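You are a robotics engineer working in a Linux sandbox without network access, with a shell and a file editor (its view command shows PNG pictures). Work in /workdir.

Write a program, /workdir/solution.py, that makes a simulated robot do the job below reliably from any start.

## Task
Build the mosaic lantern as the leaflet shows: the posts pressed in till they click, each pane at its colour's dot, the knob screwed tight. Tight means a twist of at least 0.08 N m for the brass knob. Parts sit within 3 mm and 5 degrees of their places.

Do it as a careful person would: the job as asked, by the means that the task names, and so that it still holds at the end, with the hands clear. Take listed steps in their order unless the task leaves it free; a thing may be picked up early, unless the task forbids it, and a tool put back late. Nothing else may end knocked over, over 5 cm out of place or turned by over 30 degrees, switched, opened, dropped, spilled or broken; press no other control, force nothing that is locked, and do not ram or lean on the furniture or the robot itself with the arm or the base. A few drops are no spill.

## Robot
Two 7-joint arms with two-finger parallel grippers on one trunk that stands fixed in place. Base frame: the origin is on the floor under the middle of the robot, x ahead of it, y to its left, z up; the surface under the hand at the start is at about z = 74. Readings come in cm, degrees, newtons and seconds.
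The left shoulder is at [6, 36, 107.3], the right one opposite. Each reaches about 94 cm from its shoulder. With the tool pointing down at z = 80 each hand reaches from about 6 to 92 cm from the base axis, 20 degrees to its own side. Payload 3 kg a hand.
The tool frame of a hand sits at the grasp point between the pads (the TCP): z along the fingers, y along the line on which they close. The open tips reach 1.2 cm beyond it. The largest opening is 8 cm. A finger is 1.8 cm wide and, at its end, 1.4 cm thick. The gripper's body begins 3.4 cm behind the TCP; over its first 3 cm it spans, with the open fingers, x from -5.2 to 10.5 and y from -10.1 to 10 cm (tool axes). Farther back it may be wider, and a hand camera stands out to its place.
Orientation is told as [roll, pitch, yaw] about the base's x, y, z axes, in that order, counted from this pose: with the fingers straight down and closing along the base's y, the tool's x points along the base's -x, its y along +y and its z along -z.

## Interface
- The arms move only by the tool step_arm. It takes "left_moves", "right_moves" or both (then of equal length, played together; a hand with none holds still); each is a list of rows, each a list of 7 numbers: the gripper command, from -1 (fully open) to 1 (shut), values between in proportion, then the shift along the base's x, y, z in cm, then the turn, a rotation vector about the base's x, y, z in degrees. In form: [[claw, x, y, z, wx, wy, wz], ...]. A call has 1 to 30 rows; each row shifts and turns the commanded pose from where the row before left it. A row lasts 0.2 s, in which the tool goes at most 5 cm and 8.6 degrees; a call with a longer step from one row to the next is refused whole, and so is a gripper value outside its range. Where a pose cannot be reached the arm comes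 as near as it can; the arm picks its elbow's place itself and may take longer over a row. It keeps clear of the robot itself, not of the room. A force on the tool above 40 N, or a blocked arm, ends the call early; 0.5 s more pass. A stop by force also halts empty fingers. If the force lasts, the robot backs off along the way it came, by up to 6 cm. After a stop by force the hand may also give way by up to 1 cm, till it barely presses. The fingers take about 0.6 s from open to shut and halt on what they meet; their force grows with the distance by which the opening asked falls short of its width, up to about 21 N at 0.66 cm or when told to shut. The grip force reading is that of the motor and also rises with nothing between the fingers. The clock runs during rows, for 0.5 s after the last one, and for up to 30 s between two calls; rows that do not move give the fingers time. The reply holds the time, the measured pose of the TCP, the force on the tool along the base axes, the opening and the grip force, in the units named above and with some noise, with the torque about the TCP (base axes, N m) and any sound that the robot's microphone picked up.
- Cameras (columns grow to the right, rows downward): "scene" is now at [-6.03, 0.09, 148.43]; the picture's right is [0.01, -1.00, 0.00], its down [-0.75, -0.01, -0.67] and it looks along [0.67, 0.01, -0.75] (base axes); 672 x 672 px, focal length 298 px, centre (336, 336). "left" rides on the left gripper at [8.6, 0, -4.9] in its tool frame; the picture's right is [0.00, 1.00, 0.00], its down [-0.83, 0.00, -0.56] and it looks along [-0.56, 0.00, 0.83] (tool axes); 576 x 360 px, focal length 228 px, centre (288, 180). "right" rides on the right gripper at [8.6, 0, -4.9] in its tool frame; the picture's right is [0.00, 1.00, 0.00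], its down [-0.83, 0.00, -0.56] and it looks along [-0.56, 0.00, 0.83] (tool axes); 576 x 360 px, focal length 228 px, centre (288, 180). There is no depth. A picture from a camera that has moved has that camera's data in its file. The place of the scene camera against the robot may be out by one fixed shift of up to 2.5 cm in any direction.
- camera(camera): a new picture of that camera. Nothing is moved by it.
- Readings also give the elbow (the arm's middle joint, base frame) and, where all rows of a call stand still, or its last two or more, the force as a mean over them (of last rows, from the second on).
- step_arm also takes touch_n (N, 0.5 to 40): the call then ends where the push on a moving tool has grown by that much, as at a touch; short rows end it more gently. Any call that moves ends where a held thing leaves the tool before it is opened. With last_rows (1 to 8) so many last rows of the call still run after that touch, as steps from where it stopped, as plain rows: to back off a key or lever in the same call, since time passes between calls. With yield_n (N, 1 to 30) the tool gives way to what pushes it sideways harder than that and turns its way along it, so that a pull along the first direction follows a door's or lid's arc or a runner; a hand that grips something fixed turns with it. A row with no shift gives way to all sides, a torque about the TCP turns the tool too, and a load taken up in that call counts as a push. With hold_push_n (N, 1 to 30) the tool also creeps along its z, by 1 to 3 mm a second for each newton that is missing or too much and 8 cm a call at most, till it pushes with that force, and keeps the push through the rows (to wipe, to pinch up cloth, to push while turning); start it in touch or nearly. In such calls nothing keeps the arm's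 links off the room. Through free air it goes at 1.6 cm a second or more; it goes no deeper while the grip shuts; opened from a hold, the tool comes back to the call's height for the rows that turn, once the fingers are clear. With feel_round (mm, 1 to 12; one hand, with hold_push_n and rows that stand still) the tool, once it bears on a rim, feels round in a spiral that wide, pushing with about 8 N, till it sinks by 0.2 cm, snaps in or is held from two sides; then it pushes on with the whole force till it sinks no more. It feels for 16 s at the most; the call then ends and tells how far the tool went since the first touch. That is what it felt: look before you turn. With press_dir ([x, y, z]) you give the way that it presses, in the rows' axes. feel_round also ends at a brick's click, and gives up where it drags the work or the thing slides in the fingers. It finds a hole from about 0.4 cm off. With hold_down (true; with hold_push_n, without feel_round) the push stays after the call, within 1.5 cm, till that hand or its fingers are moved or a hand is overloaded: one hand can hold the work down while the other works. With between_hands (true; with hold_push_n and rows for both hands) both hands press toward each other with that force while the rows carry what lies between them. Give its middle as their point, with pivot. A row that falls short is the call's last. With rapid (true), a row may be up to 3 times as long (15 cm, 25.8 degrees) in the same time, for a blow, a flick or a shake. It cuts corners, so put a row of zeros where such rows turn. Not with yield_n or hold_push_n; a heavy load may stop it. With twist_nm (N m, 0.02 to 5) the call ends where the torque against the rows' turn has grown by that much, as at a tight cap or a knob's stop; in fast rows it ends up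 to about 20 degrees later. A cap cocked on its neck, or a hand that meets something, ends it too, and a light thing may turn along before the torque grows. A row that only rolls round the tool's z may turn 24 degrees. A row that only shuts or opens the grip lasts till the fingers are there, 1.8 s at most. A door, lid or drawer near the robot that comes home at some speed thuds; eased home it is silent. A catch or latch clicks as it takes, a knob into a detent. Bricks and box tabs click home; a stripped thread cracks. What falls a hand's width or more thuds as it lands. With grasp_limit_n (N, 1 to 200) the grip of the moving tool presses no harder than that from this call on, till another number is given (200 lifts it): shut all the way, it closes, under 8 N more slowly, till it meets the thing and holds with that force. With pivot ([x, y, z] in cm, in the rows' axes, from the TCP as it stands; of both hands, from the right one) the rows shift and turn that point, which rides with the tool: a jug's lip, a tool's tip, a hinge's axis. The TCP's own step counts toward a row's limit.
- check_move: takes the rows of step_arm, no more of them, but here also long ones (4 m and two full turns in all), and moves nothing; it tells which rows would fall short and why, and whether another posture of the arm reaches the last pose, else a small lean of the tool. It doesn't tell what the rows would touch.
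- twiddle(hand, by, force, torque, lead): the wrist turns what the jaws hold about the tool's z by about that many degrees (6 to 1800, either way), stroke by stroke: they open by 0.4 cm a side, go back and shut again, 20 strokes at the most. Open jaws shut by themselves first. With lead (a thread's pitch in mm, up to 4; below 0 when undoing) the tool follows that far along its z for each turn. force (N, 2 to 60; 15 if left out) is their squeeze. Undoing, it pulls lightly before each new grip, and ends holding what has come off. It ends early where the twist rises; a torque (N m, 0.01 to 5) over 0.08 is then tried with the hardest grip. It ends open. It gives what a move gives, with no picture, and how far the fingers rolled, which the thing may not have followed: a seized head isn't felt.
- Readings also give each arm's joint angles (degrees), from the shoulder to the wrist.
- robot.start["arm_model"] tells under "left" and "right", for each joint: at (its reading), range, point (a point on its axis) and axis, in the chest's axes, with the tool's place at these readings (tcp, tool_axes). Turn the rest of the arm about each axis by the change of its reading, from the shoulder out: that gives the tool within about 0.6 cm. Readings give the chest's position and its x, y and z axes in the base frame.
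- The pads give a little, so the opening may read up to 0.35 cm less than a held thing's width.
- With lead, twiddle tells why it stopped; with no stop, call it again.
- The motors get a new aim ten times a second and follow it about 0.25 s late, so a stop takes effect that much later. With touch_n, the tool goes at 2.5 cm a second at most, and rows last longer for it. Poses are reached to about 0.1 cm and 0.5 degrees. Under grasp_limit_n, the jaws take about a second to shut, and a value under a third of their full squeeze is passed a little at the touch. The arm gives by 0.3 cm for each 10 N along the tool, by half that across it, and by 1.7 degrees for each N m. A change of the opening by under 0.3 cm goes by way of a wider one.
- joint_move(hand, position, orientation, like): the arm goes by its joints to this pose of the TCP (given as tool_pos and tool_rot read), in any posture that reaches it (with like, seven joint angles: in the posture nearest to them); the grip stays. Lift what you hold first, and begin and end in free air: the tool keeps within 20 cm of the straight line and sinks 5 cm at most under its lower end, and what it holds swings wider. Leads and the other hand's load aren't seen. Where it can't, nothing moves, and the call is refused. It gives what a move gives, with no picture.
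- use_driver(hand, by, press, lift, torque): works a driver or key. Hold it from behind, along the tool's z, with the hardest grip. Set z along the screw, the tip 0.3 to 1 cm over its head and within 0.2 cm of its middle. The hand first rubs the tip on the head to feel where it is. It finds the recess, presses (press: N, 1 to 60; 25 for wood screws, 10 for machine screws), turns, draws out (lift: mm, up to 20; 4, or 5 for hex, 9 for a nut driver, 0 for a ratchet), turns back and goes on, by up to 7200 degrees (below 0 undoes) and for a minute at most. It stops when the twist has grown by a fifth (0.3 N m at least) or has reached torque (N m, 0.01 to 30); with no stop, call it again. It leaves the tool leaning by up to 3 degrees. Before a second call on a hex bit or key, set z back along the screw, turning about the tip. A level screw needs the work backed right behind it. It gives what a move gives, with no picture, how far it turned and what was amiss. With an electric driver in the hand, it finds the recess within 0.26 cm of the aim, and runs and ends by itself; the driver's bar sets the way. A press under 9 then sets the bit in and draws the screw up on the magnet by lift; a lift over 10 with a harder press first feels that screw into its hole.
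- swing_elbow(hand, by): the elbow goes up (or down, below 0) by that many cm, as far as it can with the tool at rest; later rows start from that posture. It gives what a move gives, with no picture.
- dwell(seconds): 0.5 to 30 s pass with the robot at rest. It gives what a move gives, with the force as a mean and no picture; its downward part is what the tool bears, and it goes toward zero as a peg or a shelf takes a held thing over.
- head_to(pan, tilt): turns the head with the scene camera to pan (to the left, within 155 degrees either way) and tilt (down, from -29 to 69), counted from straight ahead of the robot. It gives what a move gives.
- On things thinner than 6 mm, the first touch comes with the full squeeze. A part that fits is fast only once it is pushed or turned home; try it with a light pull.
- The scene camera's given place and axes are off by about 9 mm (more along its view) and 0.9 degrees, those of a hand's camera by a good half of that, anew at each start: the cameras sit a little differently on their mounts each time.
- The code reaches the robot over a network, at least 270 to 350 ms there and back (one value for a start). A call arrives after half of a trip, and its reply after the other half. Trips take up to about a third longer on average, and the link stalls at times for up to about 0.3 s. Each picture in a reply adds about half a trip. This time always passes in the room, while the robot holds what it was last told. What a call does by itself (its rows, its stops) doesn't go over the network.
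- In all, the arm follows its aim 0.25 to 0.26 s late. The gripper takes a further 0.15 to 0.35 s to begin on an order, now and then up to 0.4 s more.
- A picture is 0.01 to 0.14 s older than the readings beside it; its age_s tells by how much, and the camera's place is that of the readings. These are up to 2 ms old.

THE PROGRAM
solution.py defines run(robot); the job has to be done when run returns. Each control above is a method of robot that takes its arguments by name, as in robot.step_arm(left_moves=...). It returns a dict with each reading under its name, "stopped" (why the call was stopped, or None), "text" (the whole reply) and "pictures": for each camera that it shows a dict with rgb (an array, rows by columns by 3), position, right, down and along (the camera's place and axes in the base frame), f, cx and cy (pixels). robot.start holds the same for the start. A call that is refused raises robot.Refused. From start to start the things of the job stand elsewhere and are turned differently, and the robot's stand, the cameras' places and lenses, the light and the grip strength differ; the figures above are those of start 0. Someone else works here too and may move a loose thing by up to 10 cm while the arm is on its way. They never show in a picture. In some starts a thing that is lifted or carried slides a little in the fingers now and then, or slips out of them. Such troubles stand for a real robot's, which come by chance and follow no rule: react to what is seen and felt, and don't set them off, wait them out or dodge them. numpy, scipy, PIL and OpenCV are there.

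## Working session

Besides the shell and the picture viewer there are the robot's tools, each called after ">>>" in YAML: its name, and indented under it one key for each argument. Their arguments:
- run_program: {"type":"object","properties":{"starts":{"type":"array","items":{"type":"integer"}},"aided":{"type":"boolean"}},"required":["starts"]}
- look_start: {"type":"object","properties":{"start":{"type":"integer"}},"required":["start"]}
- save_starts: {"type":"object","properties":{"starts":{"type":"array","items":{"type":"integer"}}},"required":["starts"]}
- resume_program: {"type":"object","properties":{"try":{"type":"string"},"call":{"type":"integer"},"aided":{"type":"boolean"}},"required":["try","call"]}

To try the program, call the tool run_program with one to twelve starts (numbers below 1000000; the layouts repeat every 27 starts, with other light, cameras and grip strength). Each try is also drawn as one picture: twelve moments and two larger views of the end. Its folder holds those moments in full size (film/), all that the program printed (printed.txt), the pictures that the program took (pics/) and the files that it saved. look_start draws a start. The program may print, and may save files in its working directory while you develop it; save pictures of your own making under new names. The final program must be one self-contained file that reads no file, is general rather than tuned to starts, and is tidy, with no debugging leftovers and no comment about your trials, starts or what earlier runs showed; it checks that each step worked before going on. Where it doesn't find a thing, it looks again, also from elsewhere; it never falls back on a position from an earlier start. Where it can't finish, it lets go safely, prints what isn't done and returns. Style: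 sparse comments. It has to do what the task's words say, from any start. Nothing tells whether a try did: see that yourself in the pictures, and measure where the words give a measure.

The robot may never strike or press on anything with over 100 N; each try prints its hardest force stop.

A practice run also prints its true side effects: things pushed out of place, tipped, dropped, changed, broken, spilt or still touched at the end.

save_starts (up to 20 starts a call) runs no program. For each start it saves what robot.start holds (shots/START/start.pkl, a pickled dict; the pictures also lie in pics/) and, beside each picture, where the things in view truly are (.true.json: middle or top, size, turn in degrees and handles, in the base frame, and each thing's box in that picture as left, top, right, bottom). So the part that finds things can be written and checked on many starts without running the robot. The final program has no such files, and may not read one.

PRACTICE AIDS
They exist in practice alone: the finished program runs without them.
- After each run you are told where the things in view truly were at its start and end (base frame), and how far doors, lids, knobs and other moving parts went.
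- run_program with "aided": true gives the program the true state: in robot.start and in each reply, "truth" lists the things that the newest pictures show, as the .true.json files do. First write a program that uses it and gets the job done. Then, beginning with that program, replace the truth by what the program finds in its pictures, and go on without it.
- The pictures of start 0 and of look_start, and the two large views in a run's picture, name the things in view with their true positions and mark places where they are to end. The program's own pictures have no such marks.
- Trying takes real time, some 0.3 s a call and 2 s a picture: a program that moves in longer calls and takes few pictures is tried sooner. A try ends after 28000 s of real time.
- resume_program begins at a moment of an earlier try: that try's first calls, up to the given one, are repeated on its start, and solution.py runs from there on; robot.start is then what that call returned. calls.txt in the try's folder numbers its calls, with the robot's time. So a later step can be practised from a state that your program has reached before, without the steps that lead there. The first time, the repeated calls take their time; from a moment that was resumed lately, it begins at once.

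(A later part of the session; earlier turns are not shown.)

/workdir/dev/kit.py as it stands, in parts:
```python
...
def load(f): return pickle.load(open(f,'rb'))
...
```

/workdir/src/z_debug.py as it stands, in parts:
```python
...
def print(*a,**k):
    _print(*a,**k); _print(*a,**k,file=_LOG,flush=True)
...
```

```bash
cd /workdir && cat src/d_2job.py
```

```text
# ---------------------------------------------------------------- the job

# How far above its seat a part first meets the rim of what takes it.
ENTRY = {"candle": 1.2, "post": 1.1, "pane": 1.2, "roof": 0.9}
# Pairs of (x, y to the hand's own side, height, yaw to the middle) from which the hands look over the table.
LOOKOUTS = ((58, 19, 30, 0), (63, 27, 33, 35), (53, 15, 26, -15))
# Roll, tilt, height and setback of the tool for the views of the base that calibrate a camera.
CALIBRATION_POSES = ((65, 18, 21, 12), (65, 0, 15, 0), (0, 0, 14.5, 1), (0, 22, 22, 14), (-55, 0, 21, 2), (-110, 0, 15, 0))
NUDGES = ((0, 0), (0, 0.12), (0, -0.12), (0.17, 0), (-0.17, 0))


def passing(points, start, end):
    """How near the level line from start to end comes to the points."""
    line, offsets = (end - start)[:2], points[:, :2] - start[:2]
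    along = (offsets @ line / max(line @ line, 1e-9)).clip(0, 1)
    return np.linalg.norm(offsets - along[:, None] * line, axis=1).min()


class Job(Scene):
    def __init__(self, robot):
        super().__init__()
        self.robot = robot
        self.left, self.right = self.arms = Arm(robot, "left"), Arm(robot, "right")

    def other(self, arm):
        return self.right if arm is self.left else self.left

    def use(self, arm):
        """Takes the other arm out of this one's way."""
        idle = self.other(arm)
        if gap(spot(idle.pose), spot(idle.home)) > 3:
            idle.travel(idle.home)
        return arm

    # ------------------------------------------------------------ looking

    def overview(self, lookout):
        x, y, height, yaw = lookout
        views = []
        for arm in sorted(self.arms, key=lambda a: a.side * a.pose[1, 3]):
            if not arm.load:
                arm.move(at_height(arm.pose, max(arm.pose[2, 3], TRAVEL)), rest=0)
                arm.opening = 8.0
            arm.travel(tool_at([x, y * arm.side, TABLE + height], -yaw * arm.side))
            views.append(arm.look())
        return views

    def survey(self):
        """Finds the base, checks both cameras on its dots and then finds the rest."""
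        for lookout in LOOKOUTS:
            views = self.overview(lookout)
            self.base.pose, self.colours = search_base(views, WORK_AREA)
            if self.calibrate():
                break
        else:
            raise Trouble("the base cannot be found")
        for part in (self.holder, self.rack, self.roof, self.candle, self.knob):
            if not self.search(part, views):
                views = views + self.find(part)
        self.sort_panes(views)

    def calibrate(self):
        centre, sightings = self.base.position, []
        for arm in (self.right, self.left):
            outward = unit((centre - self.use(arm).shoulder) * (1, 1, 0))
            arm.lens.offset, missed = np.eye(4), 0
            for roll, tilt, height, back in CALIBRATION_POSES:
                yaw = heading(outward) + arm.side * roll
                tool = tool_at(centre + height * UP - back * direction(yaw), yaw, tilt)
                while arm.slack(tool) < 1:
                    tool = shift(*-0.5 * outward) @ tool
                arm.travel(tool)
                view = arm.look()
                sightings.append((view, self.dots_near(view, 2.5)[1]))
                missed += len(sightings[-1][1]) < 3
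                if missed > 2:
                    return False
        sightings = [(view, seen) for view, seen in sightings if len(seen) > 1]
        self.base.pose, error = fit_lenses([arm.lens for arm in self.arms], sightings, self.base.pose)
        return error < 0.5

    def find(self, part):
        """Looks the table over, from more and more places, for a part that is not where it was thought to be."""
        views = []
        for lookout in LOOKOUTS:
            views += self.overview(lookout)
            if self.search(part.carrier or part, views):
                return views
        raise Trouble(f"the {part} cannot be found")

    def viewpoints(self, arm, tool, for_load):
        """Poses turned like this one, best first, that show the base's dots and the load's foot against the mat."""
        rims = apply(self.base.pose, (DOTS[:, None] + rings((0.5, 0), sides=4)).reshape(-1, 3))
        standing, ranked = self.others(self.base, arm.load), []
        for back, aside in itertools.product((-6, -2, 2, 6, 10), (-12, -8, -4, 0, 4, 8, 12)):
            pose = tool.copy()
            pose[:3, 3] = self.base.position + back * tool[:3, 0] - 20 * tool[:3, 2] + aside * tool[:3, 1]
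            pose = at_height(pose, TRAVEL + 0.5)
            if arm.strain(pose) == np.inf or self.other(arm).side * pose[1, 3] > 18:
                continue
            view, load = arm.view.imagined(pose), [arm.load.at(pose @ arm.hold)] if arm.load else []
            merit = min(4, view.sees(rims, standing + load).reshape(6, 4).all(axis=1).sum())
            merit -= 3 * (merit < 2) + 0.06 * gap(spot(pose), spot(tool)) + 0.3 * arm.strain(pose)
            if for_load and arm.load.kind != "roof":
                foot = load[0].position + SHAPES[arm.load.kind][0][:, 0].max() * levelled(pose)[:3, 0]
                rays = foot + rings(*((0.7, z) for z in (1, 0, -1, -2, -3)), sides=4) - spot(view.camera)
                behind = spot(view.camera) + rays * (TABLE - view.camera[2, 3]) / rays[:, 2:]
                clear = view.sees(behind, standing) & (np.abs(behind[:, 0] - 70) < 16) & (np.abs(behind[:, 1]) < 30)
                merit += 8 * clear.mean() + 3 * clear.all()
            ranked.append((merit, pose))
        return [pose for _, pose in sorted(ranked, key=lambda item: -item[0])[:5:2]]

    def views_from(self, arm, poses):
        for pose in poses:
            arm.travel(pose)
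            yield arm.look()

    def inspect(self, arm, tool):
        """Measures how the load, if any, sits in the fingers, and where the base stands."""
        if arm.load:
            if not any(self.see_held(arm, view) for view in self.views_from(arm, self.viewpoints(arm, tool, True))):
                raise Trouble(f"the {arm.load} cannot be seen in the fingers")
            if self.see_dots(arm.view) or arm.load is self.roof and self.stands_still(self.base, arm.view):
                return
        looker = self.other(arm) if arm.load is self.roof else arm
        for _ in range(2):
            poses = self.viewpoints(self.use(looker), tool if looker is arm else looker.home, False)
            if any(self.see_dots(view) for view in self.views_from(looker, poses)):
                self.use(arm)
                return
            self.find(self.base)
        raise Trouble("the base cannot be measured")

    # ------------------------------------------------------------ choosing how to hold

    def spins(self, part, pose):
        return [pose @ turn(z=spin) for spin in SPINS.get(part.kind, ANY_SPIN)]

    def cheapest(self, options, opening, obstacles):
        """The (cost, arm, tool) that is best once the room round the hand is counted, on the way down too."""
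        best = (np.inf, None, None)
        for cost, arm, tool in sorted(options, key=lambda option: option[0]):
            if cost >= best[0]:
                break
            room = min(hand_clearance(shift(z=z) @ tool, opening, obstacles) for z in (0, 3, 6, 9))
            if room > 0.1 and cost + 2 * max(0, 1.2 - room) < best[0]:
                best = (cost + 2 * max(0, 1.2 - room), arm, tool)
        return best

    def plan_grasp(self, part, target, arms):
        """The arm and tool pose that take the standing part so that it can be set at the target."""
        height, _, opening = GRASPS[part.kind]
        place = levelled(part.pose) @ shift(z=height)
        options = []
        for arm, tilt in itertools.product(arms, (0, 5, 10, 15, 20, 25)):
            for yaw in SPINS["pane"] if part.kind == "pane" else ANY_SPIN:
                grip = tool_at((0, 0, 0), yaw, tilt)
                cost = arm.strain(place @ grip) + 0.08 * tilt
                if cost < np.inf:
                    cost += min(arm.strain(pose @ shift(z=height) @ grip) for pose in self.spins(part, target))
                    options.append((cost, arm, place @ grip))
        _, arm, tool = self.cheapest(options, opening, self.obstacles(part))
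        if arm is None:
            raise Trouble(f"no hand can get at the {part}")
        return arm, tool

    def plan_release(self, arm, target):
        """The tool pose that best sets the load at the target, or at a pose that looks the same."""
        tools = [pose @ inverse(arm.hold) for pose in self.spins(arm.load, target)]
        options = [(arm.strain(tool) + 0.002 * np.linalg.norm(turn_between(arm.pose, tool)), arm, tool)
                   for tool in tools]
        tool = self.cheapest(options, arm.width + 1.2, self.obstacles(arm.load))[2]
        if tool is None:
            raise Trouble(f"the {arm.load} cannot be brought to its place")
        return tool

    # ------------------------------------------------------------ taking and putting

    def reach_for(self, part, target, arms):
        """Brings open fingers round a standing part, after a close look at it."""
        height, _, opening = GRASPS[part.kind]
        top = SHAPES[part.kind][0][:, 2].max()
        for _ in range(6):
            arm, tool = self.plan_grasp(part, target, arms)
            poses = [shift(z=top - height + 5) @ tool]
            if part.kind == "pane" and not self.fitted(part):  # seen edge-on, a pane hardly shows where its ends are
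                poses.insert(0, min((poses[0] @ shift(y=aside) for aside in (-5, 5)), key=arm.strain))
            self.use(arm).travel(at_height(poses[0], TRAVEL), rest=0)
            arm.opening, expected, views = opening, part.position, []
            for pose in poses:
                arm.move(pose, pace=3)
                views.append(arm.look())
            if not (self.fitted(part) or self.see(part, views)):
                self.find(part)
            elif gap(expected, part.position) < 1.5:
                tool = self.plan_grasp(part, target, [arm])[1]
                leaning = apply(part.pose, top * UP) - part.position - top * UP
                arm.move(shift(*leaning + (top - height + 1.8) * UP) @ tool, rest=0)
                if arm.move(tool, pace=0.5, touch_n=8, rest=1) and arm.settle(tool, within=0.08, tries=3):
                    return arm
        raise Trouble(f"the fingers cannot be brought round the {part}")

    def take(self, part, target, arms):
        _, width, opening = GRASPS[part.kind]
        for _ in range(3):
            arm = self.reach_for(part, target, arms)
            arm.jaws(0.0)
            if abs(arm.width - width) < 0.3:
                arm.hold = inverse(arm.pose) @ levelled(part.pose)
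                arm.hold[1, 3] = 0
                arm.load, part.carrier = part, None
                arm.rise(2.5, pace=0.8, rest=0)
                return arm
            arm.jaws(opening)
        raise Trouble(f"the {part} cannot be gripped")

    def height_over(self, arm, tool):
        return arm.pose[2, 3] - tool[2, 3]

    def enter(self, arm, tool, force):
        """Lowers the load's foot past the rim and presses it home; False if it bears on something first."""
        entry, foot = ENTRY[arm.load.kind], spot(arm.hold)
        if self.height_over(arm, tool) > entry + 3:
            over = shift(z=11.3 if arm.load.kind == "pane" else entry + 4) @ tool
            arm.move(at_height(tool, arm.pose[2, 3]), over, pace=3, rest=1)
            arm.settle(over, foot, within=0.12, tries=2)
        near = shift(z=entry + 0.4) @ tool
        if not (arm.move(near, pace=0.5, touch_n=6, rest=1) and arm.settle(near, foot)):
            return False
        for _ in range(3):
            arm.rise(-self.height_over(arm, tool) - 0.03 * force - 0.5, pace=0.15, touch_n=force, rest=0)
            if not 0.25 < self.height_over(arm, tool) < entry - 0.15:
                break
        return self.height_over(arm, tool) < entry / 2

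    def insert(self, arm, seat, force):
        """Sets the load into its seat in the base."""
        part = arm.load
        for spread in (1, 2, 1, 3):
            self.inspect(arm, self.plan_release(arm, self.base.pose @ seat))
            tool = self.plan_release(arm, self.base.pose @ seat)
            for nudge in spread * np.array(NUDGES):
                if self.enter(arm, shift(*tool[:3, :2] @ nudge * (1, 1, 0)) @ tool, force):
                    return tool
                if self.height_over(arm, tool) > ENTRY[part.kind] + 0.7:
                    break
                arm.rise(0.6)
            arm.rise(2, pace=0.8, rest=0)
        raise Trouble(f"the {part} does not go in")

    def fitted_at(self, part, pose):
        part.pose, part.carrier = pose, self.base

    def set_down(self, arm, place):
        tool = self.plan_release(arm, shift(*place))
        arm.travel(shift(z=3.5) @ tool)
        arm.move(shift(z=-0.4) @ tool, pace=0.3, touch_n=4)
        arm.load.pose = levelled(at_height(arm.load.pose, TABLE))
        arm.let_go()

    # ------------------------------------------------------------ the steps

    def choose_site(self):
        """Where the base must stand for both arms to reach all of it, and whether the knob is in the way."""
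        start, knob = self.base.position, self.knob.position
        fixed = [part.surface() for part in (self.holder, self.rack, self.roof)]
        allowed = [min(8.6, passing(points, start, start) - 0.05) for points in fixed]
        best = (np.inf, None, None)
        for site in level_grid(np.arange(61, 78, 0.5), np.arange(-15, 16, 0.5), TABLE).reshape(-1, 3):
            left, right = (gap(site, arm.shoulder) for arm in self.arms)
            blocked = gap(site, knob) < 14.5 or passing(knob[None], start, site) < 9.8
            cost = max(0, left - 70) + 0.5 * max(0, right - 74) + 0.1 * gap(start, site) + 3 * blocked
            if left > 73 or right > 78 or cost > best[0]:
                continue
            if all(passing(points, start, site) > room for points, room in zip(fixed, allowed)):
                cost += sum(0.5 * max(0, 10 - passing(points, site, site)) for points in fixed)
                best = min(best, (cost, site, blocked), key=lambda option: option[0])
        if best[1] is None:
            raise Trouble("there is no room for the base within reach")
        return best[1:]

    def set_aside(self, part, site):
        obstacles = self.obstacles(part)
        places = [place for place in level_grid(np.arange(57.0, 75), np.arange(-28.0, 28), TABLE).reshape(-1, 3)
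                  if gap(place, site) > 16 and passing(place[None], self.base.position, site) > 11]
        place = min(places, key=lambda p: gap(p, part.position) + 3 * max(0, 7 - passing(obstacles, p, p)))
        self.set_down(self.take(part, shift(*place), self.arms), place)

    def fit_candle(self):
        arm = self.take(self.candle, self.base.pose @ RECESS, self.arms)
        self.insert(arm, RECESS, 6)
        arm.let_go()
        self.fitted_at(self.candle, self.base.pose @ RECESS)
        self.inspect(arm, arm.pose)
        if not self.see(self.candle, [arm.view], (0.2, 0.2, 0, 0, 0, 0)):
            raise Trouble("the candle does not stand in its recess")

    def draw_base_near(self):
        """Slides the base, by the candle in it, to where both arms reach all of it."""
        for _ in range(3):
            site, blocked = self.choose_site()
            if blocked:
                self.set_aside(self.knob, site)
            elif gap(site, self.base.position) < 2:
                return
            pull = shift(*(site - self.base.position) * (1, 1, 0))
            arm = self.reach_for(self.candle, pull @ self.candle.pose, self.arms)
            arm.jaws(0.0)
            start = spot(arm.pose)
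            arm.move(pull @ arm.pose, pace=0.5, touch_n=20)
            self.move(self.base, shift(*(spot(arm.pose) - start) * (1, 1, 0)))
            arm.let_go()
            self.inspect(arm, arm.pose)

    def fit_post(self, hole):
        post = min((p for p in self.posts if not self.fitted(p)), key=lambda p: gap(p.position, self.left.shoulder))
        arm = self.take(post, self.base.pose @ hole, [self.left])
        self.insert(arm, hole, 14)
        if "snap" not in arm.text:
            arm.rise(-1.0, pace=0.15, touch_n=22, rest=0)
        if "snap" not in arm.text:
            raise Trouble("a post does not click")
        arm.let_go()
        self.fitted_at(post, self.base.pose @ hole)

    def fit_pane(self, k):
        pane = next(p for p in self.panes if not self.fitted(p) and p.colour == self.colours[k])
        arm = self.take(pane, self.base.pose @ SLOTS[k], [self.left])
        tool = self.insert(arm, SLOTS[k], 5)
        tool = tool @ shift(y=arm.hold[1, 3])
        arm.settle(at_height(tool, arm.pose[2, 3]), within=0.06, tries=3)
        arm.ease_off(0.7, 1.7)
        self.fitted_at(pane, self.base.pose @ SLOTS[k])
        self.straighten(arm)

    def see_panes(self, arm, panes):
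        """Measures the lean of the panes in the base, from above."""
        above = arm.pose.copy()
        above[:3, 3] = self.base.position + 20 * UP + 1.5 * levelled(above)[:3, 0]
        around = [shift(*self.base.position) @ turn(z=yaw) @ shift(*-self.base.position) @ above for yaw in (60, -60, 120, -120)]
        for pose in [above] + sorted(around, key=arm.strain)[:2]:
            arm.move(at_height(arm.pose, above[2, 3]), pose)
            self.see_dots(arm.look())
            for pane in panes:
                pane.pose = min((self.base.pose @ slot for slot in SLOTS), key=lambda p: gap(spot(p), pane.position))
            panes = [pane for pane in panes if not self.see(pane, [arm.view], (0, 0, 0, 5.5, 0, 0))]
            if not panes:
                return
        raise Trouble(f"a {panes[0]} does not stand in its slot")

    def straighten(self, arm):
        """A pane can tip over to one side of its slot; the fingers stand it up again."""
        panes = [pane for pane in self.panes if self.fitted(pane)]
        for _ in range(10):
            self.see_panes(arm, panes)
            pane = max(panes, key=lambda p: lean(p.pose))
            if lean(pane.pose) < 1.8:
                return
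            self.reach_for(pane, levelled(pane.pose), [arm]).ease_off(0.6, 1.7)
        raise Trouble(f"a {pane} keeps leaning")

    def fit_roof(self):
        for _ in range(3):
            self.inspect(self.right, self.right.home)
            arm = self.take(self.roof, self.base.pose @ EAVES, [self.right])
            tool = self.insert(arm, EAVES, 6)
            arm.let_go()
            self.fitted_at(self.roof, tool @ arm.hold)
            arm.rise(7)
            if self.see(self.roof, [arm.look()], (0.5, 0.5, 1.0, 3, 3, 3)):
                error = inverse(tool @ arm.hold) @ self.roof.pose
                if np.linalg.norm(spot(error)) < 0.4 and lean(error) < 2.5:
                    return
        raise Trouble("the roof does not sit on the posts")

    def fit_knob(self):
        arm = self.take(self.knob, self.roof.pose @ STUD, [self.right])
        arm.travel(shift(z=6) @ self.plan_release(arm, self.roof.pose @ STUD))
        view = arm.look()
        if not (self.see_held(arm, view) and self.see(self.roof, [view], (1.0, 1.0, 0, 0, 0, 3))):
            raise Trouble("the roof's stud cannot be measured")
        tool = self.plan_release(arm, levelled(self.roof.pose) @ STUD)
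        arm.move(shift(z=0.8) @ tool, pace=0.5, touch_n=6)
        arm.settle(shift(z=0.8) @ tool, spot(arm.hold))
        arm.rise(-1.3, pace=0.12, touch_n=4)
        arm.load = None
        for _ in range(5):
            arm.read(self.robot.twiddle(hand=arm.hand, by=1440, force=15, torque=0.14, lead=1.0))
            if "torque" in (arm.stopped or ""):
                break
        tight = "torque" in (arm.stopped or "")
        arm.opening = 5
        arm.rise(4, pace=1)
        self.fitted_at(self.knob, levelled(self.roof.pose) @ CAP)
        if not (tight and self.see(self.knob, [arm.look()], (0, 0, 0.8, 0, 0, 0))):
            raise Trouble("the knob is not tight")

    def attempt(self, step, *arguments):
        for _ in range(5):
            try:
                return step(*arguments)
            except Dropped as dropped:
                part = dropped.args[1]
                print(dropped.args[0])
                part.pose = at_height(levelled(part.pose), TABLE)
                self.find(part)
        raise Trouble(f"the {part} keeps slipping")

    def build(self):
        self.survey()
        self.attempt(self.fit_candle)
        self.attempt(self.draw_base_near)
        for hole in sorted(HOLES, key=lambda h: -gap(spot(self.base.pose @ h), self.left.shoulder)):
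            self.attempt(self.fit_post, hole)
        for colour in PANE_ORDER:
            for k in range(6):
                if self.colours[k] == colour:
                    self.attempt(self.fit_pane, k)
        self.attempt(self.fit_roof)
        self.attempt(self.fit_knob)


def run(robot):
    job = Job(robot)
    try:
        job.build()
    except Trouble as trouble:
        print("Not done:", trouble.args[0])
    job.overview(LOOKOUTS[0])
```

```bash
cd /workdir && cat src/z_debug.py dev/ed.py dev/kit.py dev/pv.py dev/t_lean.py dev/mk.sh; ls dev runs shots | head -120
```

```text
# ======== dev only: logging
import pickle as _pk, sys as _sys
_LOG=open('log.txt','w'); _N=[0,0]; _JOB=[None]
_print=print
def print(*a,**k):
    _print(*a,**k); _print(*a,**k,file=_LOG,flush=True)
def dbg(*a): _print(*a,file=_LOG,flush=True)
def _who(d=2):
    f=_sys._getframe(d); n=[]
    while f and len(n)<12:
        if f.f_code.co_name not in('run','_run','build','<module>','move','rise','play','_w','<genexpr>','<listcomp>','_read','read','<lambda>'): n.append(f.f_code.co_name)
        if f.f_code.co_name in('build','run'): break
        f=f.f_back
    return '<'.join(n[:4])
_read0=Arm.read
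def _read(self,reply):
    _read0(self,reply); self.reply=reply
    extra=[l for l in reply['text'].split('\n') if not l.startswith(('t:','left_','right_','chest','head','left joints','right joints','stops so far'))]
    s=' '.join(extra).replace('; the commanded pose now lies on the row\'s line, as far along as the tool got','').replace('the force on the tool changed by as much as was asked','TOUCH')
    h=self.hand
    dbg(f"{reply['t']:.1f} {h[0]} {_who()} p{reply[h+'_tool_pos']} r{reply[h+'_tool_rot']} F{reply[h+'_wrist_force']} w{self.width} j4 {reply[h+'_joint angles'][3]} j7 {reply[h+'_joint angles'][6]} {s}")
    if reply['stopped'] and 'as much as was asked' not in reply['stopped'] and 'torque asked' not in reply['stopped']: _print('!!STOP',reply['t'],_who(),reply['stopped'][:150])
Arm.read=_read
def _now(): return max(a.reply['t'] for a in _JOB[0].arms)
def _look(self):
    r=self.robot.camera(camera=self.hand); pic=r['pictures'][self.hand]; v=self.view=View(pic,self); v.truth=r.get('truth'); _N[0]+=1; v.n=_N[0]
    tag=_sys._getframe(1).f_code.co_name.replace('views_from','inspect').replace('see_panes','straighten'); job=_JOB[0]
    meta={k:x for k,x in pic.items() if k!='rgb'}
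    _pk.dump(dict(png=cv2.imencode('.png',pic['rgb'])[1],pic=meta,hand=self.hand,pose=self.pose,width=self.width,truth=v.truth,offset=self.lens.offset,grey=self.lens.grey,
        t=_now(),who=_who(1),hold=self.hold if self.load else None,load=job.parts.index(self.load) if self.load else None,colours=job.colours,
        lenses={a.hand:(a.lens.offset,a.lens.grey) for a in job.arms},
        parts=[(p.kind,p.colour,p.pose,job.parts.index(p.carrier) if p.carrier else None) for p in job.parts]),open(f'v{_N[0]:03d}_{tag}.pkl','wb'))
    dbg('   PIC',_N[0],tag)
    return v
Arm.look=_look
_init0=Job.__init__
def _init(self,robot): _JOB[0]=self; _init0(self,robot)
Job.__init__=_init
def _wrap(cls,name,show):
    f=getattr(cls,name)
    def _w(self,*a,**k):
        before={p:p.pose for p in self.parts}; r=f(self,*a,**k); show(self,r,before,*a); return r
    setattr(cls,name,_w)
def _name(part): return {'base':'lantern base','candle':'pillar candle','roof':'lantern roof','knob':'brass knob','post':'brass post','holder':'post holder','rack':'pane holder'}.get(part.kind) or f'{part.colour} mosaic pane'
def _err(part,view):
    ts=[t for t in view.truth or [] if t['name']==_name(part)]
    if not ts or part.pose is None: return ''
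    t=min(ts,key=lambda t:np.linalg.norm(t['centre']-part.middle))
    return f"ERR {((apply(part.pose,[0,0,t['size'][2]/2])-t['centre'])@levelled(view.tool)[:3,:3]).round(2)} tilt {lean(part.pose):.1f}/{t['tilt']}"
_match0=match; _Q=[0]
def match(*a): _Q[0]=_match0(*a); return _Q[0]
def _d(p,b): return (p.position-spot(b[p])).round(2) if b[p] is not None and p.pose is not None else ''
def _see(s,r,b,part,views,*a):
    dbg('   see',_now(),part,r,f'q{_Q[0]:.2f}',_d(part,b),f'lean {lean(part.pose):.1f}',_err(part,views[-1]))
_wrap(Scene,'see',_see)
def _held(s,r,b,arm,view):
    d=_d(arm.load,b); (dbg if r and abs(d[2])<.4 else print)('   held',_now(),arm.load,r,f'q{_Q[0]:.2f}',(d@levelled(view.tool)[:3,:3]).round(2),_err(arm.load,view))
_wrap(Scene,'see_held',_held)
_wrap(Scene,'search',lambda s,r,b,part,views:(dbg if r and b[part] is None else print)('   search',_now(),part,r,part.pose is not None and part.position.round(1),_err(part,views[-1])))
_wrap(Scene,'see_dots',lambda s,r,b,v:dbg('   dots',_now(),r,s.base.position.round(3),round(heading(s.base.pose[:3,0]),2),_err(s.base,v)))
_wrap(Job,'calibrate',lambda s,r,b:(dbg if r else print)('   cal',r,[(spot(arm.lens.offset).round(3),turn_between(np.eye(4),arm.lens.offset).round(2)) for arm in s.arms],s.base.position.round(3),round(heading(s.base.pose[:3,0]),2)))
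_wrap(Job,'enter',lambda s,r,b,arm,tool,force:dbg('   enter',_now(),arm.load,r,(spot(arm.pose)-spot(tool)).round(2)))
def sub(f,a,b):
    f='/workdir/src/'+f; s=open(f).read(); assert s.count(a)==1,(f,a,s.count(a)); open(f,'w').write(s.replace(a,b))
def between(f,start,end,new):
    f='/workdir/src/'+f; s=open(f).read(); assert s.count(start)==1,(start,s.count(start)); i=s.index(start); j=s.index(end,i+1) if end else len(s); open(f,'w').write(s[:i]+new+s[j:])
import sys,json,pickle,glob,time,os,types
from PIL import Image, ImageDraw
for f in ('a_geom','b_vision','b_wshape','c_arm','d_1scene'):
    if os.path.exists(f'/workdir/src/{f}.py'): exec(compile(open(f'/workdir/src/{f}.py').read(),f'/workdir/src/{f}.py','exec'))
np.set_printoptions(suppress=True,linewidth=200,precision=3)
def load(f): return pickle.load(open(f,'rb'))
def mkarm(read,h):
    read=dict(read); read.setdefault('text',''); read.setdefault('stopped',None)
    return Arm(types.SimpleNamespace(start=read),h)
def startviews(s):
    d=load(f'/workdir/shots/{s}/start.pkl'); out=[]
    for h in('left','right'):
        a=mkarm(d,h)
        if abs(a.pose[1,3])<50: out.append(View(d['pictures'][h],a))
    return out
def starttruth(s):
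    T={}
    for c in ['scene','left','right']:
        for t in json.load(open(f'/workdir/shots/{s}/pics/000_{c}.true.json'))['things']: T[(t['name'],tuple(t['centre']))]=t
    return list(T.values())
def tr(T,n): return [t for t in T if n in t['name']]
def yawof(p): return heading(p[:3,0])
NAMES={'base':'lantern base','candle':'pillar candle','roof':'lantern roof','knob':'brass knob','post':'brass post','holder':'post holder','rack':'pane holder'}
def pname(p): return NAMES.get(p.kind) or f'{p.colour} mosaic pane'
def tpose(t):
    dy=90 if 'lantern' in t['name'] else 0
    return shift(t['centre'][0],t['centre'][1],t['centre'][2]-t['size'][2]/2)@turn(z=t['yaw']+dy)
def vload(f):
    d=load(f); lens=Lens(); lens.offset=d['offset']; lens.grey=d['grey']
    pic=dict(d['pic'],rgb=cv2.imdecode(d['png'],1))
    v=View(pic,types.SimpleNamespace(lens=lens,pose=d['pose'],width=d['width'],load=Part(d['parts'][d['load']][0]) if d['load'] is not None else None)); v.raw=pic['rgb']; v.d=d; v.name=f
    v.parts=[]
    for k,c,p,s in d['parts']:
        q=Part(k,p,c); q.seat=s; v.parts.append(q)
    return v
def montage(ims,out,cols,sc=1):
    ims=[cv2.resize(i,None,fx=sc,fy=sc,interpolation=cv2.INTER_AREA if sc<1 else cv2.INTER_NEAREST) for i in ims]
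    ims=[np.dstack([i]*3) if i.ndim==2 else i for i in ims]
    h=max(i.shape[0] for i in ims); w=max(i.shape[1] for i in ims); W=np.zeros((h*((len(ims)+cols-1)//cols),w*cols,3),np.uint8)
    for k,i in enumerate(ims): W[k//cols*h:k//cols*h+i.shape[0],k%cols*w:k%cols*w+i.shape[1]]=i
    Image.fromarray(W).save(out)
def draw(v,parts,others,box=None,sc=3,pad=25,img=None,gain=1.0):
    o=Outline(v,parts,others or [Part('knob',shift(0,0,0))],160); im=(v.rgb*150*gain).clip(0,255).astype(np.uint8) if img is None else np.dstack([(img*255).astype(np.uint8)]*3)
    px=np.concatenate([v.project(p) for _,p,_ in o.strokes]) if o.strokes else np.array([[288,180.]])
    c=(px.min(0)+px.max(0))/2; h=np.array(box) /2 if box else np.ptp(px,axis=0)/2+pad
    x0,y0=(c-h).astype(int); w,hh=(2*h).astype(int)
    M=np.float32([[sc,0,(-x0+.5)*sc-.5],[0,sc,(-y0+.5)*sc-.5]]); im=cv2.warpAffine(im,M,(int(w*sc),int(hh*sc)),flags=cv2.INTER_CUBIC)
    for p in px@M[:,:2].T+M[:,2]: cv2.circle(im,tuple((p*16).astype(int)),12,(255,0,0),-1,cv2.LINE_AA,4)
    return np.ascontiguousarray(im[::-1,::-1])
import sys,pickle,cv2,numpy as np
from PIL import Image, ImageDraw
out,cols,sc=sys.argv[1],int(sys.argv[2]),float(sys.argv[3]); ims=[]
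for f in sys.argv[4:]:
    im=Image.fromarray(cv2.imdecode(pickle.load(open(f,'rb'))['png'],1)).rotate(180); im=im.resize((int(im.width*sc),int(im.height*sc)),Image.LANCZOS)
    ImageDraw.Draw(im).text((3,3),f.replace('runs/',''),fill=(255,255,0)); ims.append(im)
w,h=ims[0].size; W=Image.new('RGB',(w*cols,h*((len(ims)+cols-1)//cols)))
for i,im in enumerate(ims): W.paste(im,((i%cols)*w,(i//cols)*h))
W.save(out)
exec(open('/workdir/dev/kit.py').read())
R=[];F=[]
for run in sorted(sum((glob.glob(f'runs/{r}_*') for r in sys.argv[1:]),[])):
    for f in sorted(glob.glob(run+'/v*straighten.pkl')):
        v=vload(f); b=v.parts[0]; S=Scene(); S.parts=v.parts; S.base=b; S.colours=v.d['colours']; S.see_dots(v)
        for p in [q for q in v.parts if q.kind=='pane' and q.seat==0]:
            p.pose=min((b.pose@s for s in SLOTS),key=lambda x:gap(spot(x),p.position))
            ts=[t for t in v.d['truth'] if t['name']==pname(p) and np.linalg.norm(t['centre']-p.middle)<1]
            if not ts: continue
            a,q=pane_lean(v,p); off=apply(inverse(p.pose),ts[0]['centre'])[1]
            R.append([abs(a)-ts[0]['tilt'],-np.radians(a)*5-off,q,a,ts[0]['tilt'],match([v],[p.at(p.pose@turn(x=a))],S.others(p))]); F.append((f[5:-15],p.colour))
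R=np.array(R); print(len(R),'sd',R.std(0),'q',np.percentile(R[:,2],[0,1,5,50]),'match',np.percentile(R[:,5],[0,1,5,50]),'n>1',(abs(R[:,0])>1).sum())
for i in np.argsort(-np.abs(R[:,1]))[:12]: print(F[i],R[i])
print('weak'); 
for i in np.argsort(R[:,2])[:5]: print(F[i],R[i])
#!/bin/bash
# mk.sh test.py : library + a test run()
cd /workdir; cat src/a_geom.py src/b_*.py src/c_arm.py "$1" > solution.py; python -m py_compile solution.py
dev:
ba0.py
ba1.py
cal0r.npy
colstat.py
ed.py
exp_common.py
handview.py
holder.py
kit.py
lib0.py
mk.sh
mont.py
pk.py
pv.py
site.py
stack.py
t_base.py
t_cal.py
t_col.py
t_dbg.py
t_dots.py
t_find.py
t_held.py
t_held2.py
t_lean.py
t_see.py
t_shape.py
t_var.py
vis0.py

runs:
002_start1
004_start0
005_start0
006_start0
007_start0
008_start0
009_start0
010_start0
011_start0
012_start0
013_start0
014_start1
015_start1
015_start2
015_start3
016_start1
017_start1
018_start4
018_start5
018_start6
018_start7
018_start8
018_start9
019_start10
019_start11
020_start10
020_start11
021_start10
021_start11
022_start11
022_start12
022_start13
022_start14
022_start15
022_start16
022_start17
022_start18
023_start16
023_start17
023_start18
023_start19
023_start20
023_start21
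023_start22
023_start23

shots:
0
1
10
11
12
13
14
15
16
17
18
19
2
20
21
22
23
24
25
26
27
28
29
3
30
31
32
33
34
35
36
37
38
39
4
5
6
7
8
9
```

View /workdir/start0/pics/000_scene.png

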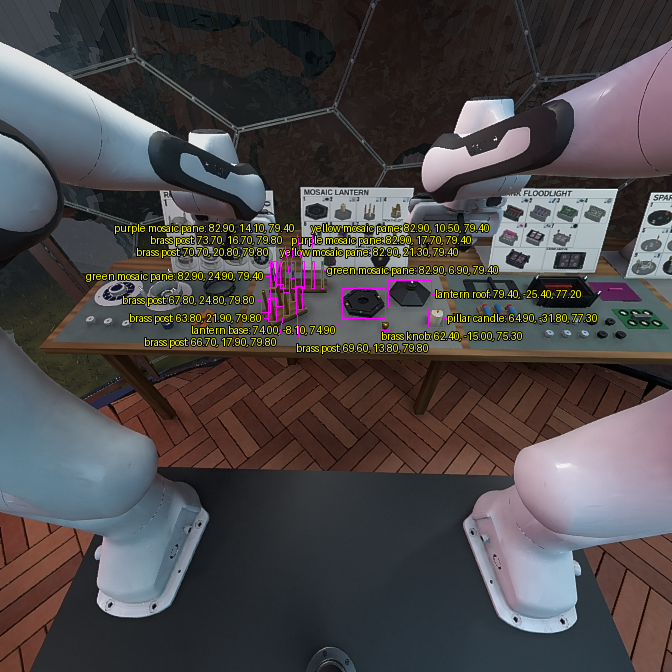

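```bash
cd /workdir && for d in runs/023_*; do echo "== $d"; head -30 $d/printed.txt | cut -c1-220; done
```

```text
== runs/023_start16
== runs/023_start17
   search 90.9 candle True [70.  -8.8 74. ] ERR [-0.03  0.01  0.  ] tilt 0.0/0
   search 658.6 base False [67.8  2.9 74. ] ERR [-0.04 -0.01  0.  ] tilt 0.0/0
   search 669.1 base False [67.8  2.9 74. ] ERR [-0.04  0.01  0.  ] tilt 0.0/0
   search 683.6 base True [67.8  2.9 74. ] ERR [-0.04 -0.01  0.  ] tilt 0.0/0
== runs/023_start18
   held 94.1 candle True q0.62 [ 0.   -0.04 -2.43] ERR [-0.1  -0.11  0.12] tilt 0.0/0
   held 787.2 roof True q0.70 [ 0.2   0.06 -0.43] ERR [ 0.1   0.02 -0.07] tilt 0.4/3
== runs/023_start19
== runs/023_start20
   held 497.8 green pane True q0.84 [-0.    0.02  0.5 ] ERR [-0.1  -0.01  0.51] tilt 0.2/1
Not done: the green pane does not go in
== runs/023_start21
!!STOP 93.2 travel<views_from<inspect<insert stopped in row 10 (left hand): the held thing left the tool; the commanded pose is now the measured one
the candle slipped out of the fingers
   search 100.9 candle True [62.2  7.2 74. ] ERR [-0.06  0.01  0.  ] tilt 0.0/0
!!STOP 219.6 travel<views_from<inspect<insert stopped in row 8 (left hand): the held thing left the tool; the commanded pose is now the measured one
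the post slipped out of the fingers
   search 226.8 post True [79.3 31.1 74. ] ERR [-2.8  -0.85 -0.65] tilt 0.0/0
   search 392.2 post False [79.3 31.1 74. ] ERR [-14.7   -0.83   4.55] tilt 0.0/90
   search 400.3 post False [79.3 31.1 74. ] ERR [-11.55  -9.13   4.55] tilt 0.0/90
   search 409.2 post True [85.4 33.3 74. ] ERR [-19.35  -8.32   4.55] tilt 0.0/90
   search 441.6 post False [85.6 33.4 74. ] ERR [-20.99  -3.17   4.55] tilt 0.0/90
   search 449.9 post True [84.8 32.8 74. ] ERR [-15.   -13.72   4.55] tilt 0.0/90
   search 467.5 post False [84.8 32.8 74. ] ERR [-20.15  -2.67   4.55] tilt 0.0/90
   search 475.4 post True [84.8 32.8 74. ] ERR [-15.08 -13.64   4.55] tilt 0.0/90
   search 491.6 post False [84.8 32.8 74. ] ERR [-20.18  -2.49   4.55] tilt 0.0/90
   search 499.6 post True [84.9 32.8 74. ] ERR [-18.13   9.48   4.55] tilt 0.0/90
   search 516.8 post False [84.9 32.8 74. ] ERR [-20.29  -2.63   4.55] tilt 0.0/90
   search 525.0 post True [84.8 32.8 74. ] ERR [-17.95   9.61   4.55] tilt 0.0/90
   search 541.6 post False [84.8 32.8 74. ] ERR [-20.19  -2.63   4.55] tilt 0.0/90
   search 550.0 post True [84.8 32.8 74. ] ERR [-15.08 -13.64   4.55] tilt 0.0/90
   search 566.5 post False [84.8 32.8 74. ] ERR [-20.16  -2.63   4.55] tilt 0.0/90
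   search 574.7 post True [84.7 32.8 74. ] ERR [-17.97   9.41   4.55] tilt 0.0/90
Not done: the fingers cannot be brought round the post
== runs/023_start22
Not done: a purple pane keeps leaning
== runs/023_start23
```

```bash
cd /workdir && grep -n "left the tool" -B6 -A3 runs/023_start21/log.txt | cut -c1-330; grep -h "left the tool" runs/0*/log.txt | cut -c1-200
```

```text
44-   see 80.8 candle True q0.81 [0.  0.1 0. ] lean 0.0 ERR [ 0.01 -0.01  0.  ] tilt 0.0/0
45-82.7 l reach_for<take<fit_candle<attempt p[60.93, 5.78, 80.52] r[-0.1, -10.1, -44.8] F[0.7, -0.2, -0.6] w5.98 j4 115.1 j7 3.6 
46-85.2 l reach_for<take<fit_candle<attempt p[61.2, 5.78, 77.69] r[-0.1, -10.1, -44.8] F[-0.2, 0.5, -0.3] w5.98 j4 113.1 j7 4.6 
47-86.6 l settle<reach_for<take<fit_candle p[60.98, 5.87, 77.55] r[-0.1, -10.2, -44.8] F[-0.4, 0.8, 0.1] w5.98 j4 113.7 j7 4.8 
48-88.6 l jaws<take<fit_candle<attempt p[60.97, 5.87, 77.54] r[0.1, -9.8, -44.9] F[0.2, 0.2, 0.5] w3.68 j4 113.5 j7 5.0 
49-90.3 l take<fit_candle<attempt p[61.04, 5.91, 79.99] r[0.1, -9.8, -44.8] F[-0.6, 0.2, -0.6] w3.68 j4 114.7 j7 3.7 
50:93.2 l travel<views_from<inspect<insert p[63.03, 5.38, 97.96] r[-0.1, -9.8, -33.7] F[0.4, 0.2, -0.2] w0.0 j4 110.9 j7 5.8 heard: thud stopped in row 10 (left hand): the held thing left the tool; the commanded pose is now the measured one
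51-the candle slipped out of the fingers
52-94.3 l overview<find<attempt p[62.98, 5.36, 97.99] r[-0.1, -9.9, -33.7] F[-0.4, -0.1, 0.1] w0.0 j4 110.9 j7 5.8 
53-96.8 l travel<overview<find<attempt p[58.07, 18.95, 103.89] r[0.2, 0.0, 0.0] F[0.3, -0.6, -0.9] w7.97 j4 121.1 j7 19.3 
--
130-   see 207.8 post True q0.69 [-0.06  0.02  0.  ] lean 0.0 ERR [0.05 0.02 0.05] tilt 0.0/0
131-209.7 l reach_for<take<fit_post<attempt p[70.08, 27.31, 86.79] r[0.1, 0.1, -20.7] F[0.5, -0.7, 0.7] w2.42 j4 104.7 j7 -1.7 
132-212.6 l reach_for<take<fit_post<attempt p[69.84, 27.28, 82.77] r[0.1, 0.2, -21.2] F[0.0, 0.4, -0.4] w2.42 j4 104.7 j7 -0.1 
133-213.9 l settle<reach_for<take<fit_post p[70.03, 27.29, 82.66] r[0.1, 0.2, -21.2] F[0.1, 0.3, -0.2] w2.42 j4 104.1 j7 -0.2 
134-215.3 l jaws<take<fit_post<attempt p[70.05, 27.26, 82.67] r[0.1, 0.2, -21.2] F[0.1, 0.2, -0.3] w1.01 j4 104.1 j7 -0.1 
135-217.1 l take<fit_post<attempt p[70.02, 27.25, 85.18] r[0.1, 0.2, -21.2] F[0.7, 0.0, -0.4] w1.01 j4 104.6 j7 -1.0 
136:219.6 l travel<views_from<inspect<insert p[69.74, 24.04, 97.8] r[0.0, 0.0, -21.8] F[0.0, -1.6, 0.3] w0.0 j4 101.7 j7 -3.0 stopped in row 8 (left hand): the held thing left the tool; the commanded pose is now the measured one
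137-the post slipped out of the fingers
138-220.7 l overview<find<attempt p[69.82, 24.32, 97.71] r[0.0, 0.0, -21.7] F[0.1, 0.7, -0.3] w0.0 j4 101.6 j7 -3.0 
139-222.8 l travel<overview<find<attempt p[58.09, 18.92, 103.69] r[-0.2, -0.1, 0.0] F[0.0, -0.3, 0.2] w7.98 j4 121.3 j7 19.0 
156.1 l settle<enter<insert<fit_post p[67.16, -6.78, 96.43] r[-0.1, 0.0, -50.5] F[0.8, 0.3, 0.6] w0.01 j4 71.1 j7 -7.4 heard: thud stopped in row 2 (left hand): the held thing left the tool; the comma
90.8 r travel<inspect<insert<fit_candle p[58.04, 2.31, 96.25] r[-0.4, -0.4, 45.0] F[-0.3, -1.1, 0.8] w0.04 j4 102.9 j7 4.0 stopped in row 7 (right hand): the held thing left the tool; the commanded po
90.3 r travel<inspect<insert<fit_candle p[56.16, 4.67, 97.54] r[-0.1, 0.4, 44.7] F[1.6, -1.6, 0.3] w0.02 j4 101.7 j7 6.3 stopped in row 8 (right hand): the held thing left the tool; the commanded pose
93.2 l travel<views_from<inspect<insert p[63.03, 5.38, 97.96] r[-0.1, -9.8, -33.7] F[0.4, 0.2, -0.2] w0.0 j4 110.9 j7 5.8 heard: thud stopped in row 10 (left hand): the held thing left the tool; the c
219.6 l travel<views_from<inspect<insert p[69.74, 24.04, 97.8] r[0.0, 0.0, -21.8] F[0.0, -1.6, 0.3] w0.0 j4 101.7 j7 -3.0 stopped in row 8 (left hand): the held thing left the tool; the commanded pose
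```

```bash
cd /workdir && grep -n "^4[6-9][0-9]\.\|^50[0-9]\.\|see 4[6-9]\|held 49" runs/023_start20/log.txt | cut -c1-230 | tail -32; sed -n 236,244p runs/023_start20/calls.txt; ls runs/023_start20 | head -80 | tr '\n' ' '
```

```text
290:460.6 l see_panes<straighten<fit_pane<attempt p[66.9, 3.48, 93.94] r[0.0, 0.1, 25.8] F[0.2, 0.2, 0.3] w1.72 j4 91.7 j7 61.6 
293:   see 460.6 yellow pane True q0.83 [-0.  0.  0.] lean 0.2 ERR [-0.02 -0.03 -0.  ] tilt 0.2/0
294:   see 460.6 yellow pane True q0.85 [-0.02  0.04  0.  ] lean 3.2 ERR [-0.05 -0.05 -0.01] tilt 3.2/3
295:462.9 l travel<reach_for<straighten<fit_pane p[70.54, -0.62, 97.61] r[0.0, -0.2, 25.8] F[-0.2, 0.0, -0.7] w1.72 j4 72.4 j7 62.1 
296:464.8 l reach_for<straighten<fit_pane<attempt p[70.47, -0.63, 89.54] r[-0.1, -0.2, 25.9] F[0.5, 0.1, 0.6] w1.72 j4 76.0 j7 63.7 
298:466.6 l reach_for<straighten<fit_pane<attempt p[70.79, -1.08, 86.46] r[0.2, 0.3, 25.8] F[-0.3, 0.1, -0.9] w1.72 j4 73.6 j7 63.7 
299:469.3 l reach_for<straighten<fit_pane<attempt p[70.44, -0.61, 83.01] r[-0.1, -0.2, 25.9] F[-0.7, 0.3, -0.1] w1.72 j4 75.9 j7 64.2 
300:472.6 l ease_off<straighten<fit_pane<attempt p[70.5, -0.51, 85.99] r[-0.1, -0.2, 25.9] F[-0.2, 0.4, 0.2] w1.73 j4 76.3 j7 63.7 
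301:474.9 l see_panes<straighten<fit_pane<attempt p[66.81, 3.2, 93.97] r[-0.1, -0.2, 25.9] F[1.1, -0.6, -0.2] w1.73 j4 91.8 j7 61.8 
304:   see 474.9 yellow pane True q0.83 [-0.  0.  0.] lean 0.2 ERR [-0.02  0.01 -0.  ] tilt 0.2/0
305:   see 474.9 yellow pane True q0.79 [ 0. -0.  0.] lean 0.4 ERR [-0.01  0.04 -0.  ] tilt 0.4/0
306:478.1 l travel<reach_for<take<fit_pane p[82.95, 26.14, 97.59] r[-0.2, -4.8, -0.4] F[0.0, 0.2, 0.3] w1.73 j4 65.2 j7 14.0 
307:479.9 l reach_for<take<fit_pane<attempt p[83.0, 26.11, 89.36] r[0.0, -5.0, 0.4] F[-0.2, -0.9, -0.7] w1.73 j4 68.9 j7 15.7 
309:482.2 l reach_for<take<fit_pane<attempt p[83.05, 20.99, 89.52] r[0.4, -5.1, 0.3] F[-0.2, 0.3, -0.8] w1.73 j4 64.7 j7 19.4 
311:   see 482.2 rack True q0.40 [0.22 0.37 0.  ] lean 0.0 
312:   see 482.2 green pane True q0.80 [ 0.06  0.14 -0.  ] lean 1.8 ERR [-0.14 -0.03 -0.  ] tilt 1.8/2
313:484.5 l reach_for<take<fit_pane<attempt p[83.16, 20.91, 86.14] r[-0.1, -5.1, 1.4] F[0.4, -0.6, -0.2] w1.73 j4 64.3 j7 20.3 
314:486.9 l reach_for<take<fit_pane<attempt p[82.86, 21.17, 82.69] r[-0.1, -5.1, 1.9] F[0.6, -0.1, -0.8] w1.73 j4 65.0 j7 21.9 
315:488.3 l settle<reach_for<take<fit_pane p[82.96, 21.15, 82.75] r[-0.1, -5.1, 1.8] F[0.1, 0.5, -0.6] w1.73 j4 64.6 j7 21.8 
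316:489.6 l settle<reach_for<take<fit_pane p[83.06, 21.26, 82.8] r[-0.1, -5.1, 1.9] F[0.4, 0.2, 0.5] w1.73 j4 64.2 j7 21.6 
317:491.1 l jaws<take<fit_pane<attempt p[83.07, 21.25, 82.81] r[-0.1, -5.1, 1.6] F[0.2, 0.1, -0.2] w0.37 j4 64.2 j7 21.4 
318:492.8 l take<fit_pane<attempt p[83.06, 21.18, 85.19] r[-0.2, -4.8, 2.0] F[-0.1, 0.8, -1.6] w0.37 j4 64.3 j7 21.4 
319:497.8 l travel<views_from<inspect<insert p[76.52, 7.16, 98.12] r[0.1, -5.0, -94.3] F[-0.9, -0.2, -3.1] w0.37 j4 65.4 j7 -61.6 
321:   held 497.8 green pane True q0.84 [-0.    0.02  0.5 ] ERR [-0.1  -0.01  0.51] tilt 0.2/1
323:500.4 l enter<insert<fit_pane<attempt p[73.48, 3.6, 94.28] r[-0.1, -5.3, -94.6] F[-0.6, 1.3, 6.4] w0.37 j4 73.5 j7 -57.6 
324:501.7 l settle<enter<insert<fit_pane p[73.52, 3.57, 94.2] r[0.0, -5.4, -94.6] F[-1.5, 1.6, 12.3] w0.37 j4 73.5 j7 -57.6 
325:503.0 l settle<enter<insert<fit_pane p[73.5, 3.6, 93.85] r[0.0, -5.5, -94.7] F[-1.8, -0.5, 13.7] w0.37 j4 73.8 j7 -57.7 
326:504.3 l enter<insert<fit_pane<attempt p[73.52, 3.65, 93.87] r[-0.1, -5.3, -94.6] F[0.3, 0.5, 1.3] w0.37 j4 73.7 j7 -57.7 stopped in row 2 (left hand): TOUCH
328:505.9 l insert<fit_pane<attempt p[73.52, 3.77, 95.74] r[-0.2, -5.4, -94.6] F[1.0, 0.5, -2.6] w0.37 j4 73.0 j7 -58.1 
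329:507.8 l travel<views_from<inspect<insert p[76.43, 7.06, 98.01] r[-0.3, -4.9, -94.2] F[-0.7, 0.0, -2.5] w0.37 j4 65.0 j7 -61.9 
236 484.5 s step_arm
237 486.9 s step_arm
238 488.3 s step_arm
239 489.6 s step_arm
240 491.1 s step_arm
241 492.8 s step_arm
242 497.8 s step_arm
243 498.2 s camera
244 500.4 s step_arm
calls.txt film film.png log.txt pics printed.txt solution.py v001_overview.pkl v002_overview.pkl v003_calibrate.pkl v004_calibrate.pkl v005_calibrate.pkl v006_calibrate.pkl v007_calibrate.pkl v008_calibrate.pkl v009_calibrate.pkl v010_calibrate.pkl v011_calibrate.pkl v012_calibrate.pkl v013_calibrate.pkl v014_calibrate.pkl v015_reach_for.pkl v016_inspect.pkl v017_inspect.pkl v018_reach_for.pkl v019_inspect.pkl v020_reach_for.pkl v021_inspect.pkl v022_reach_for.pkl v023_inspect.pkl v024_reach_for.pkl v025_inspect.pkl v026_reach_for.pkl v027_inspect.pkl v028_reach_for.pkl v029_inspect.pkl v030_reach_for.pkl v031_inspect.pkl v032_reach_for.pkl v033_reach_for.pkl v034_inspect.pkl v035_straighten.pkl v036_reach_for.pkl v037_reach_for.pkl v038_inspect.pkl v039_straighten.pkl v040_reach_for.pkl v041_straighten.pkl v042_reach_for.pkl v043_straighten.pkl v044_reach_for.pkl v045_straighten.pkl v046_reach_for.pkl v047_straighten.pkl v048_reach_for.pkl v049_straighten.pkl v050_reach_for.pkl v051_reach_for.pkl v052_inspect.pkl v053_inspect.pkl v054_inspect.pkl v055_inspect.pkl v056_overview.pkl v057_overview.pkl 
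```

```bash
cd /workdir && python - <<'E'
import pickle
d=pickle.load(open('shots/0/start.pkl','rb'))
print([k for k in d]); 
import pprint
pprint.pprint(d['arm_model'],width=200,compact=True)
E
python dev/pv.py /tmp/a.png 2 1.4 runs/023_start21/v026*.pkl runs/023_start21/v016*.pkl runs/023_start20/v04[45]*.pkl
```

```text
['stopped', 'text', 't', 'left_tool_pos', 'left_tool_rot', 'left_wrist_force', 'left_torque', 'left_width', 'left_grasp_force', 'left_joint angles', 'left_elbow', 'right_tool_pos', 'right_tool_rot', 'right_wrist_force', 'right_torque', 'right_width', 'right_grasp_force', 'right_joint angles', 'right_elbow', 'chest position', 'chest axes', 'head pan, tilt', 'pictures', 'arm_model']
{'left': {'at': [5.42, 7.74, 4.65, 117.44, -0.76, 54.84, 10.47],
          'axis': [[0.0, 0.0, -1.0], [0.0945, 0.9955, 0.0], [-0.1342, 0.0127, -0.9909], [0.1742, 0.9847, -0.0109], [-0.8039, 0.1486, 0.5759], [0.1818, 0.9833, -0.0001], [0.0, 0.0001, 1.0]],
          'point': [[6.0, 36.0, 0.0], [6.0, 36.0, 0.0], [10.24, 35.6, 31.31], [18.29, 34.16, 30.2], [53.85, 27.7, 14.83], [53.85, 27.7, 14.83], [62.5, 26.1, 4.13]],
          'range': [[-164.0, 164.0], [-99.0, 99.0], [-164.0, 164.0], [6.0, 174.0], [-164.0, 164.0], [-33.0, 179.0], [-209.0, 119.0]],
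          'slides': [False, False, False, False, False, False, False],
          'tcp': [62.5, 26.1, -5.87],
          'tool_axes': [[-1.0, 0.0, 0.0], [0.0, 1.0, -0.0001], [0.0, -0.0001, -1.0]]},
 'right': {'at': [6.87, -2.73, 4.8, 121.46, 0.26, 61.25, 11.54],
           'axis': [[0.0, 0.0, 1.0], [-0.1196, 0.9928, 0.0], [-0.0473, -0.0057, 0.9989], [-0.2022, 0.9793, -0.004], [0.8591, 0.1754, -0.4809], [-0.2001, 0.9798, 0.0], [0.0001, 0.0, -1.0]],
           'point': [[6.0, -36.0, 0.0], [6.0, -36.0, 0.0], [4.51, -36.18, 31.56], [12.58, -34.51, 31.96], [49.44, -26.95, 20.72], [49.44, -26.95, 20.72], [58.07, -25.19, 10.02]],
           'range': [[-164.0, 164.0], [-99.0, 99.0], [-164.0, 164.0], [6.0, 174.0], [-164.0, 164.0], [-33.0, 179.0], [-209.0, 119.0]],
           'slides': [False, False, False, False, False, False, False],
           'tcp': [58.07, -25.19, 0.02],
           'tool_axes': [[-1.0, -0.0001, -0.0001], [-0.0001, 1.0, 0.0], [0.0001, 0.0, -1.0]]}}
```

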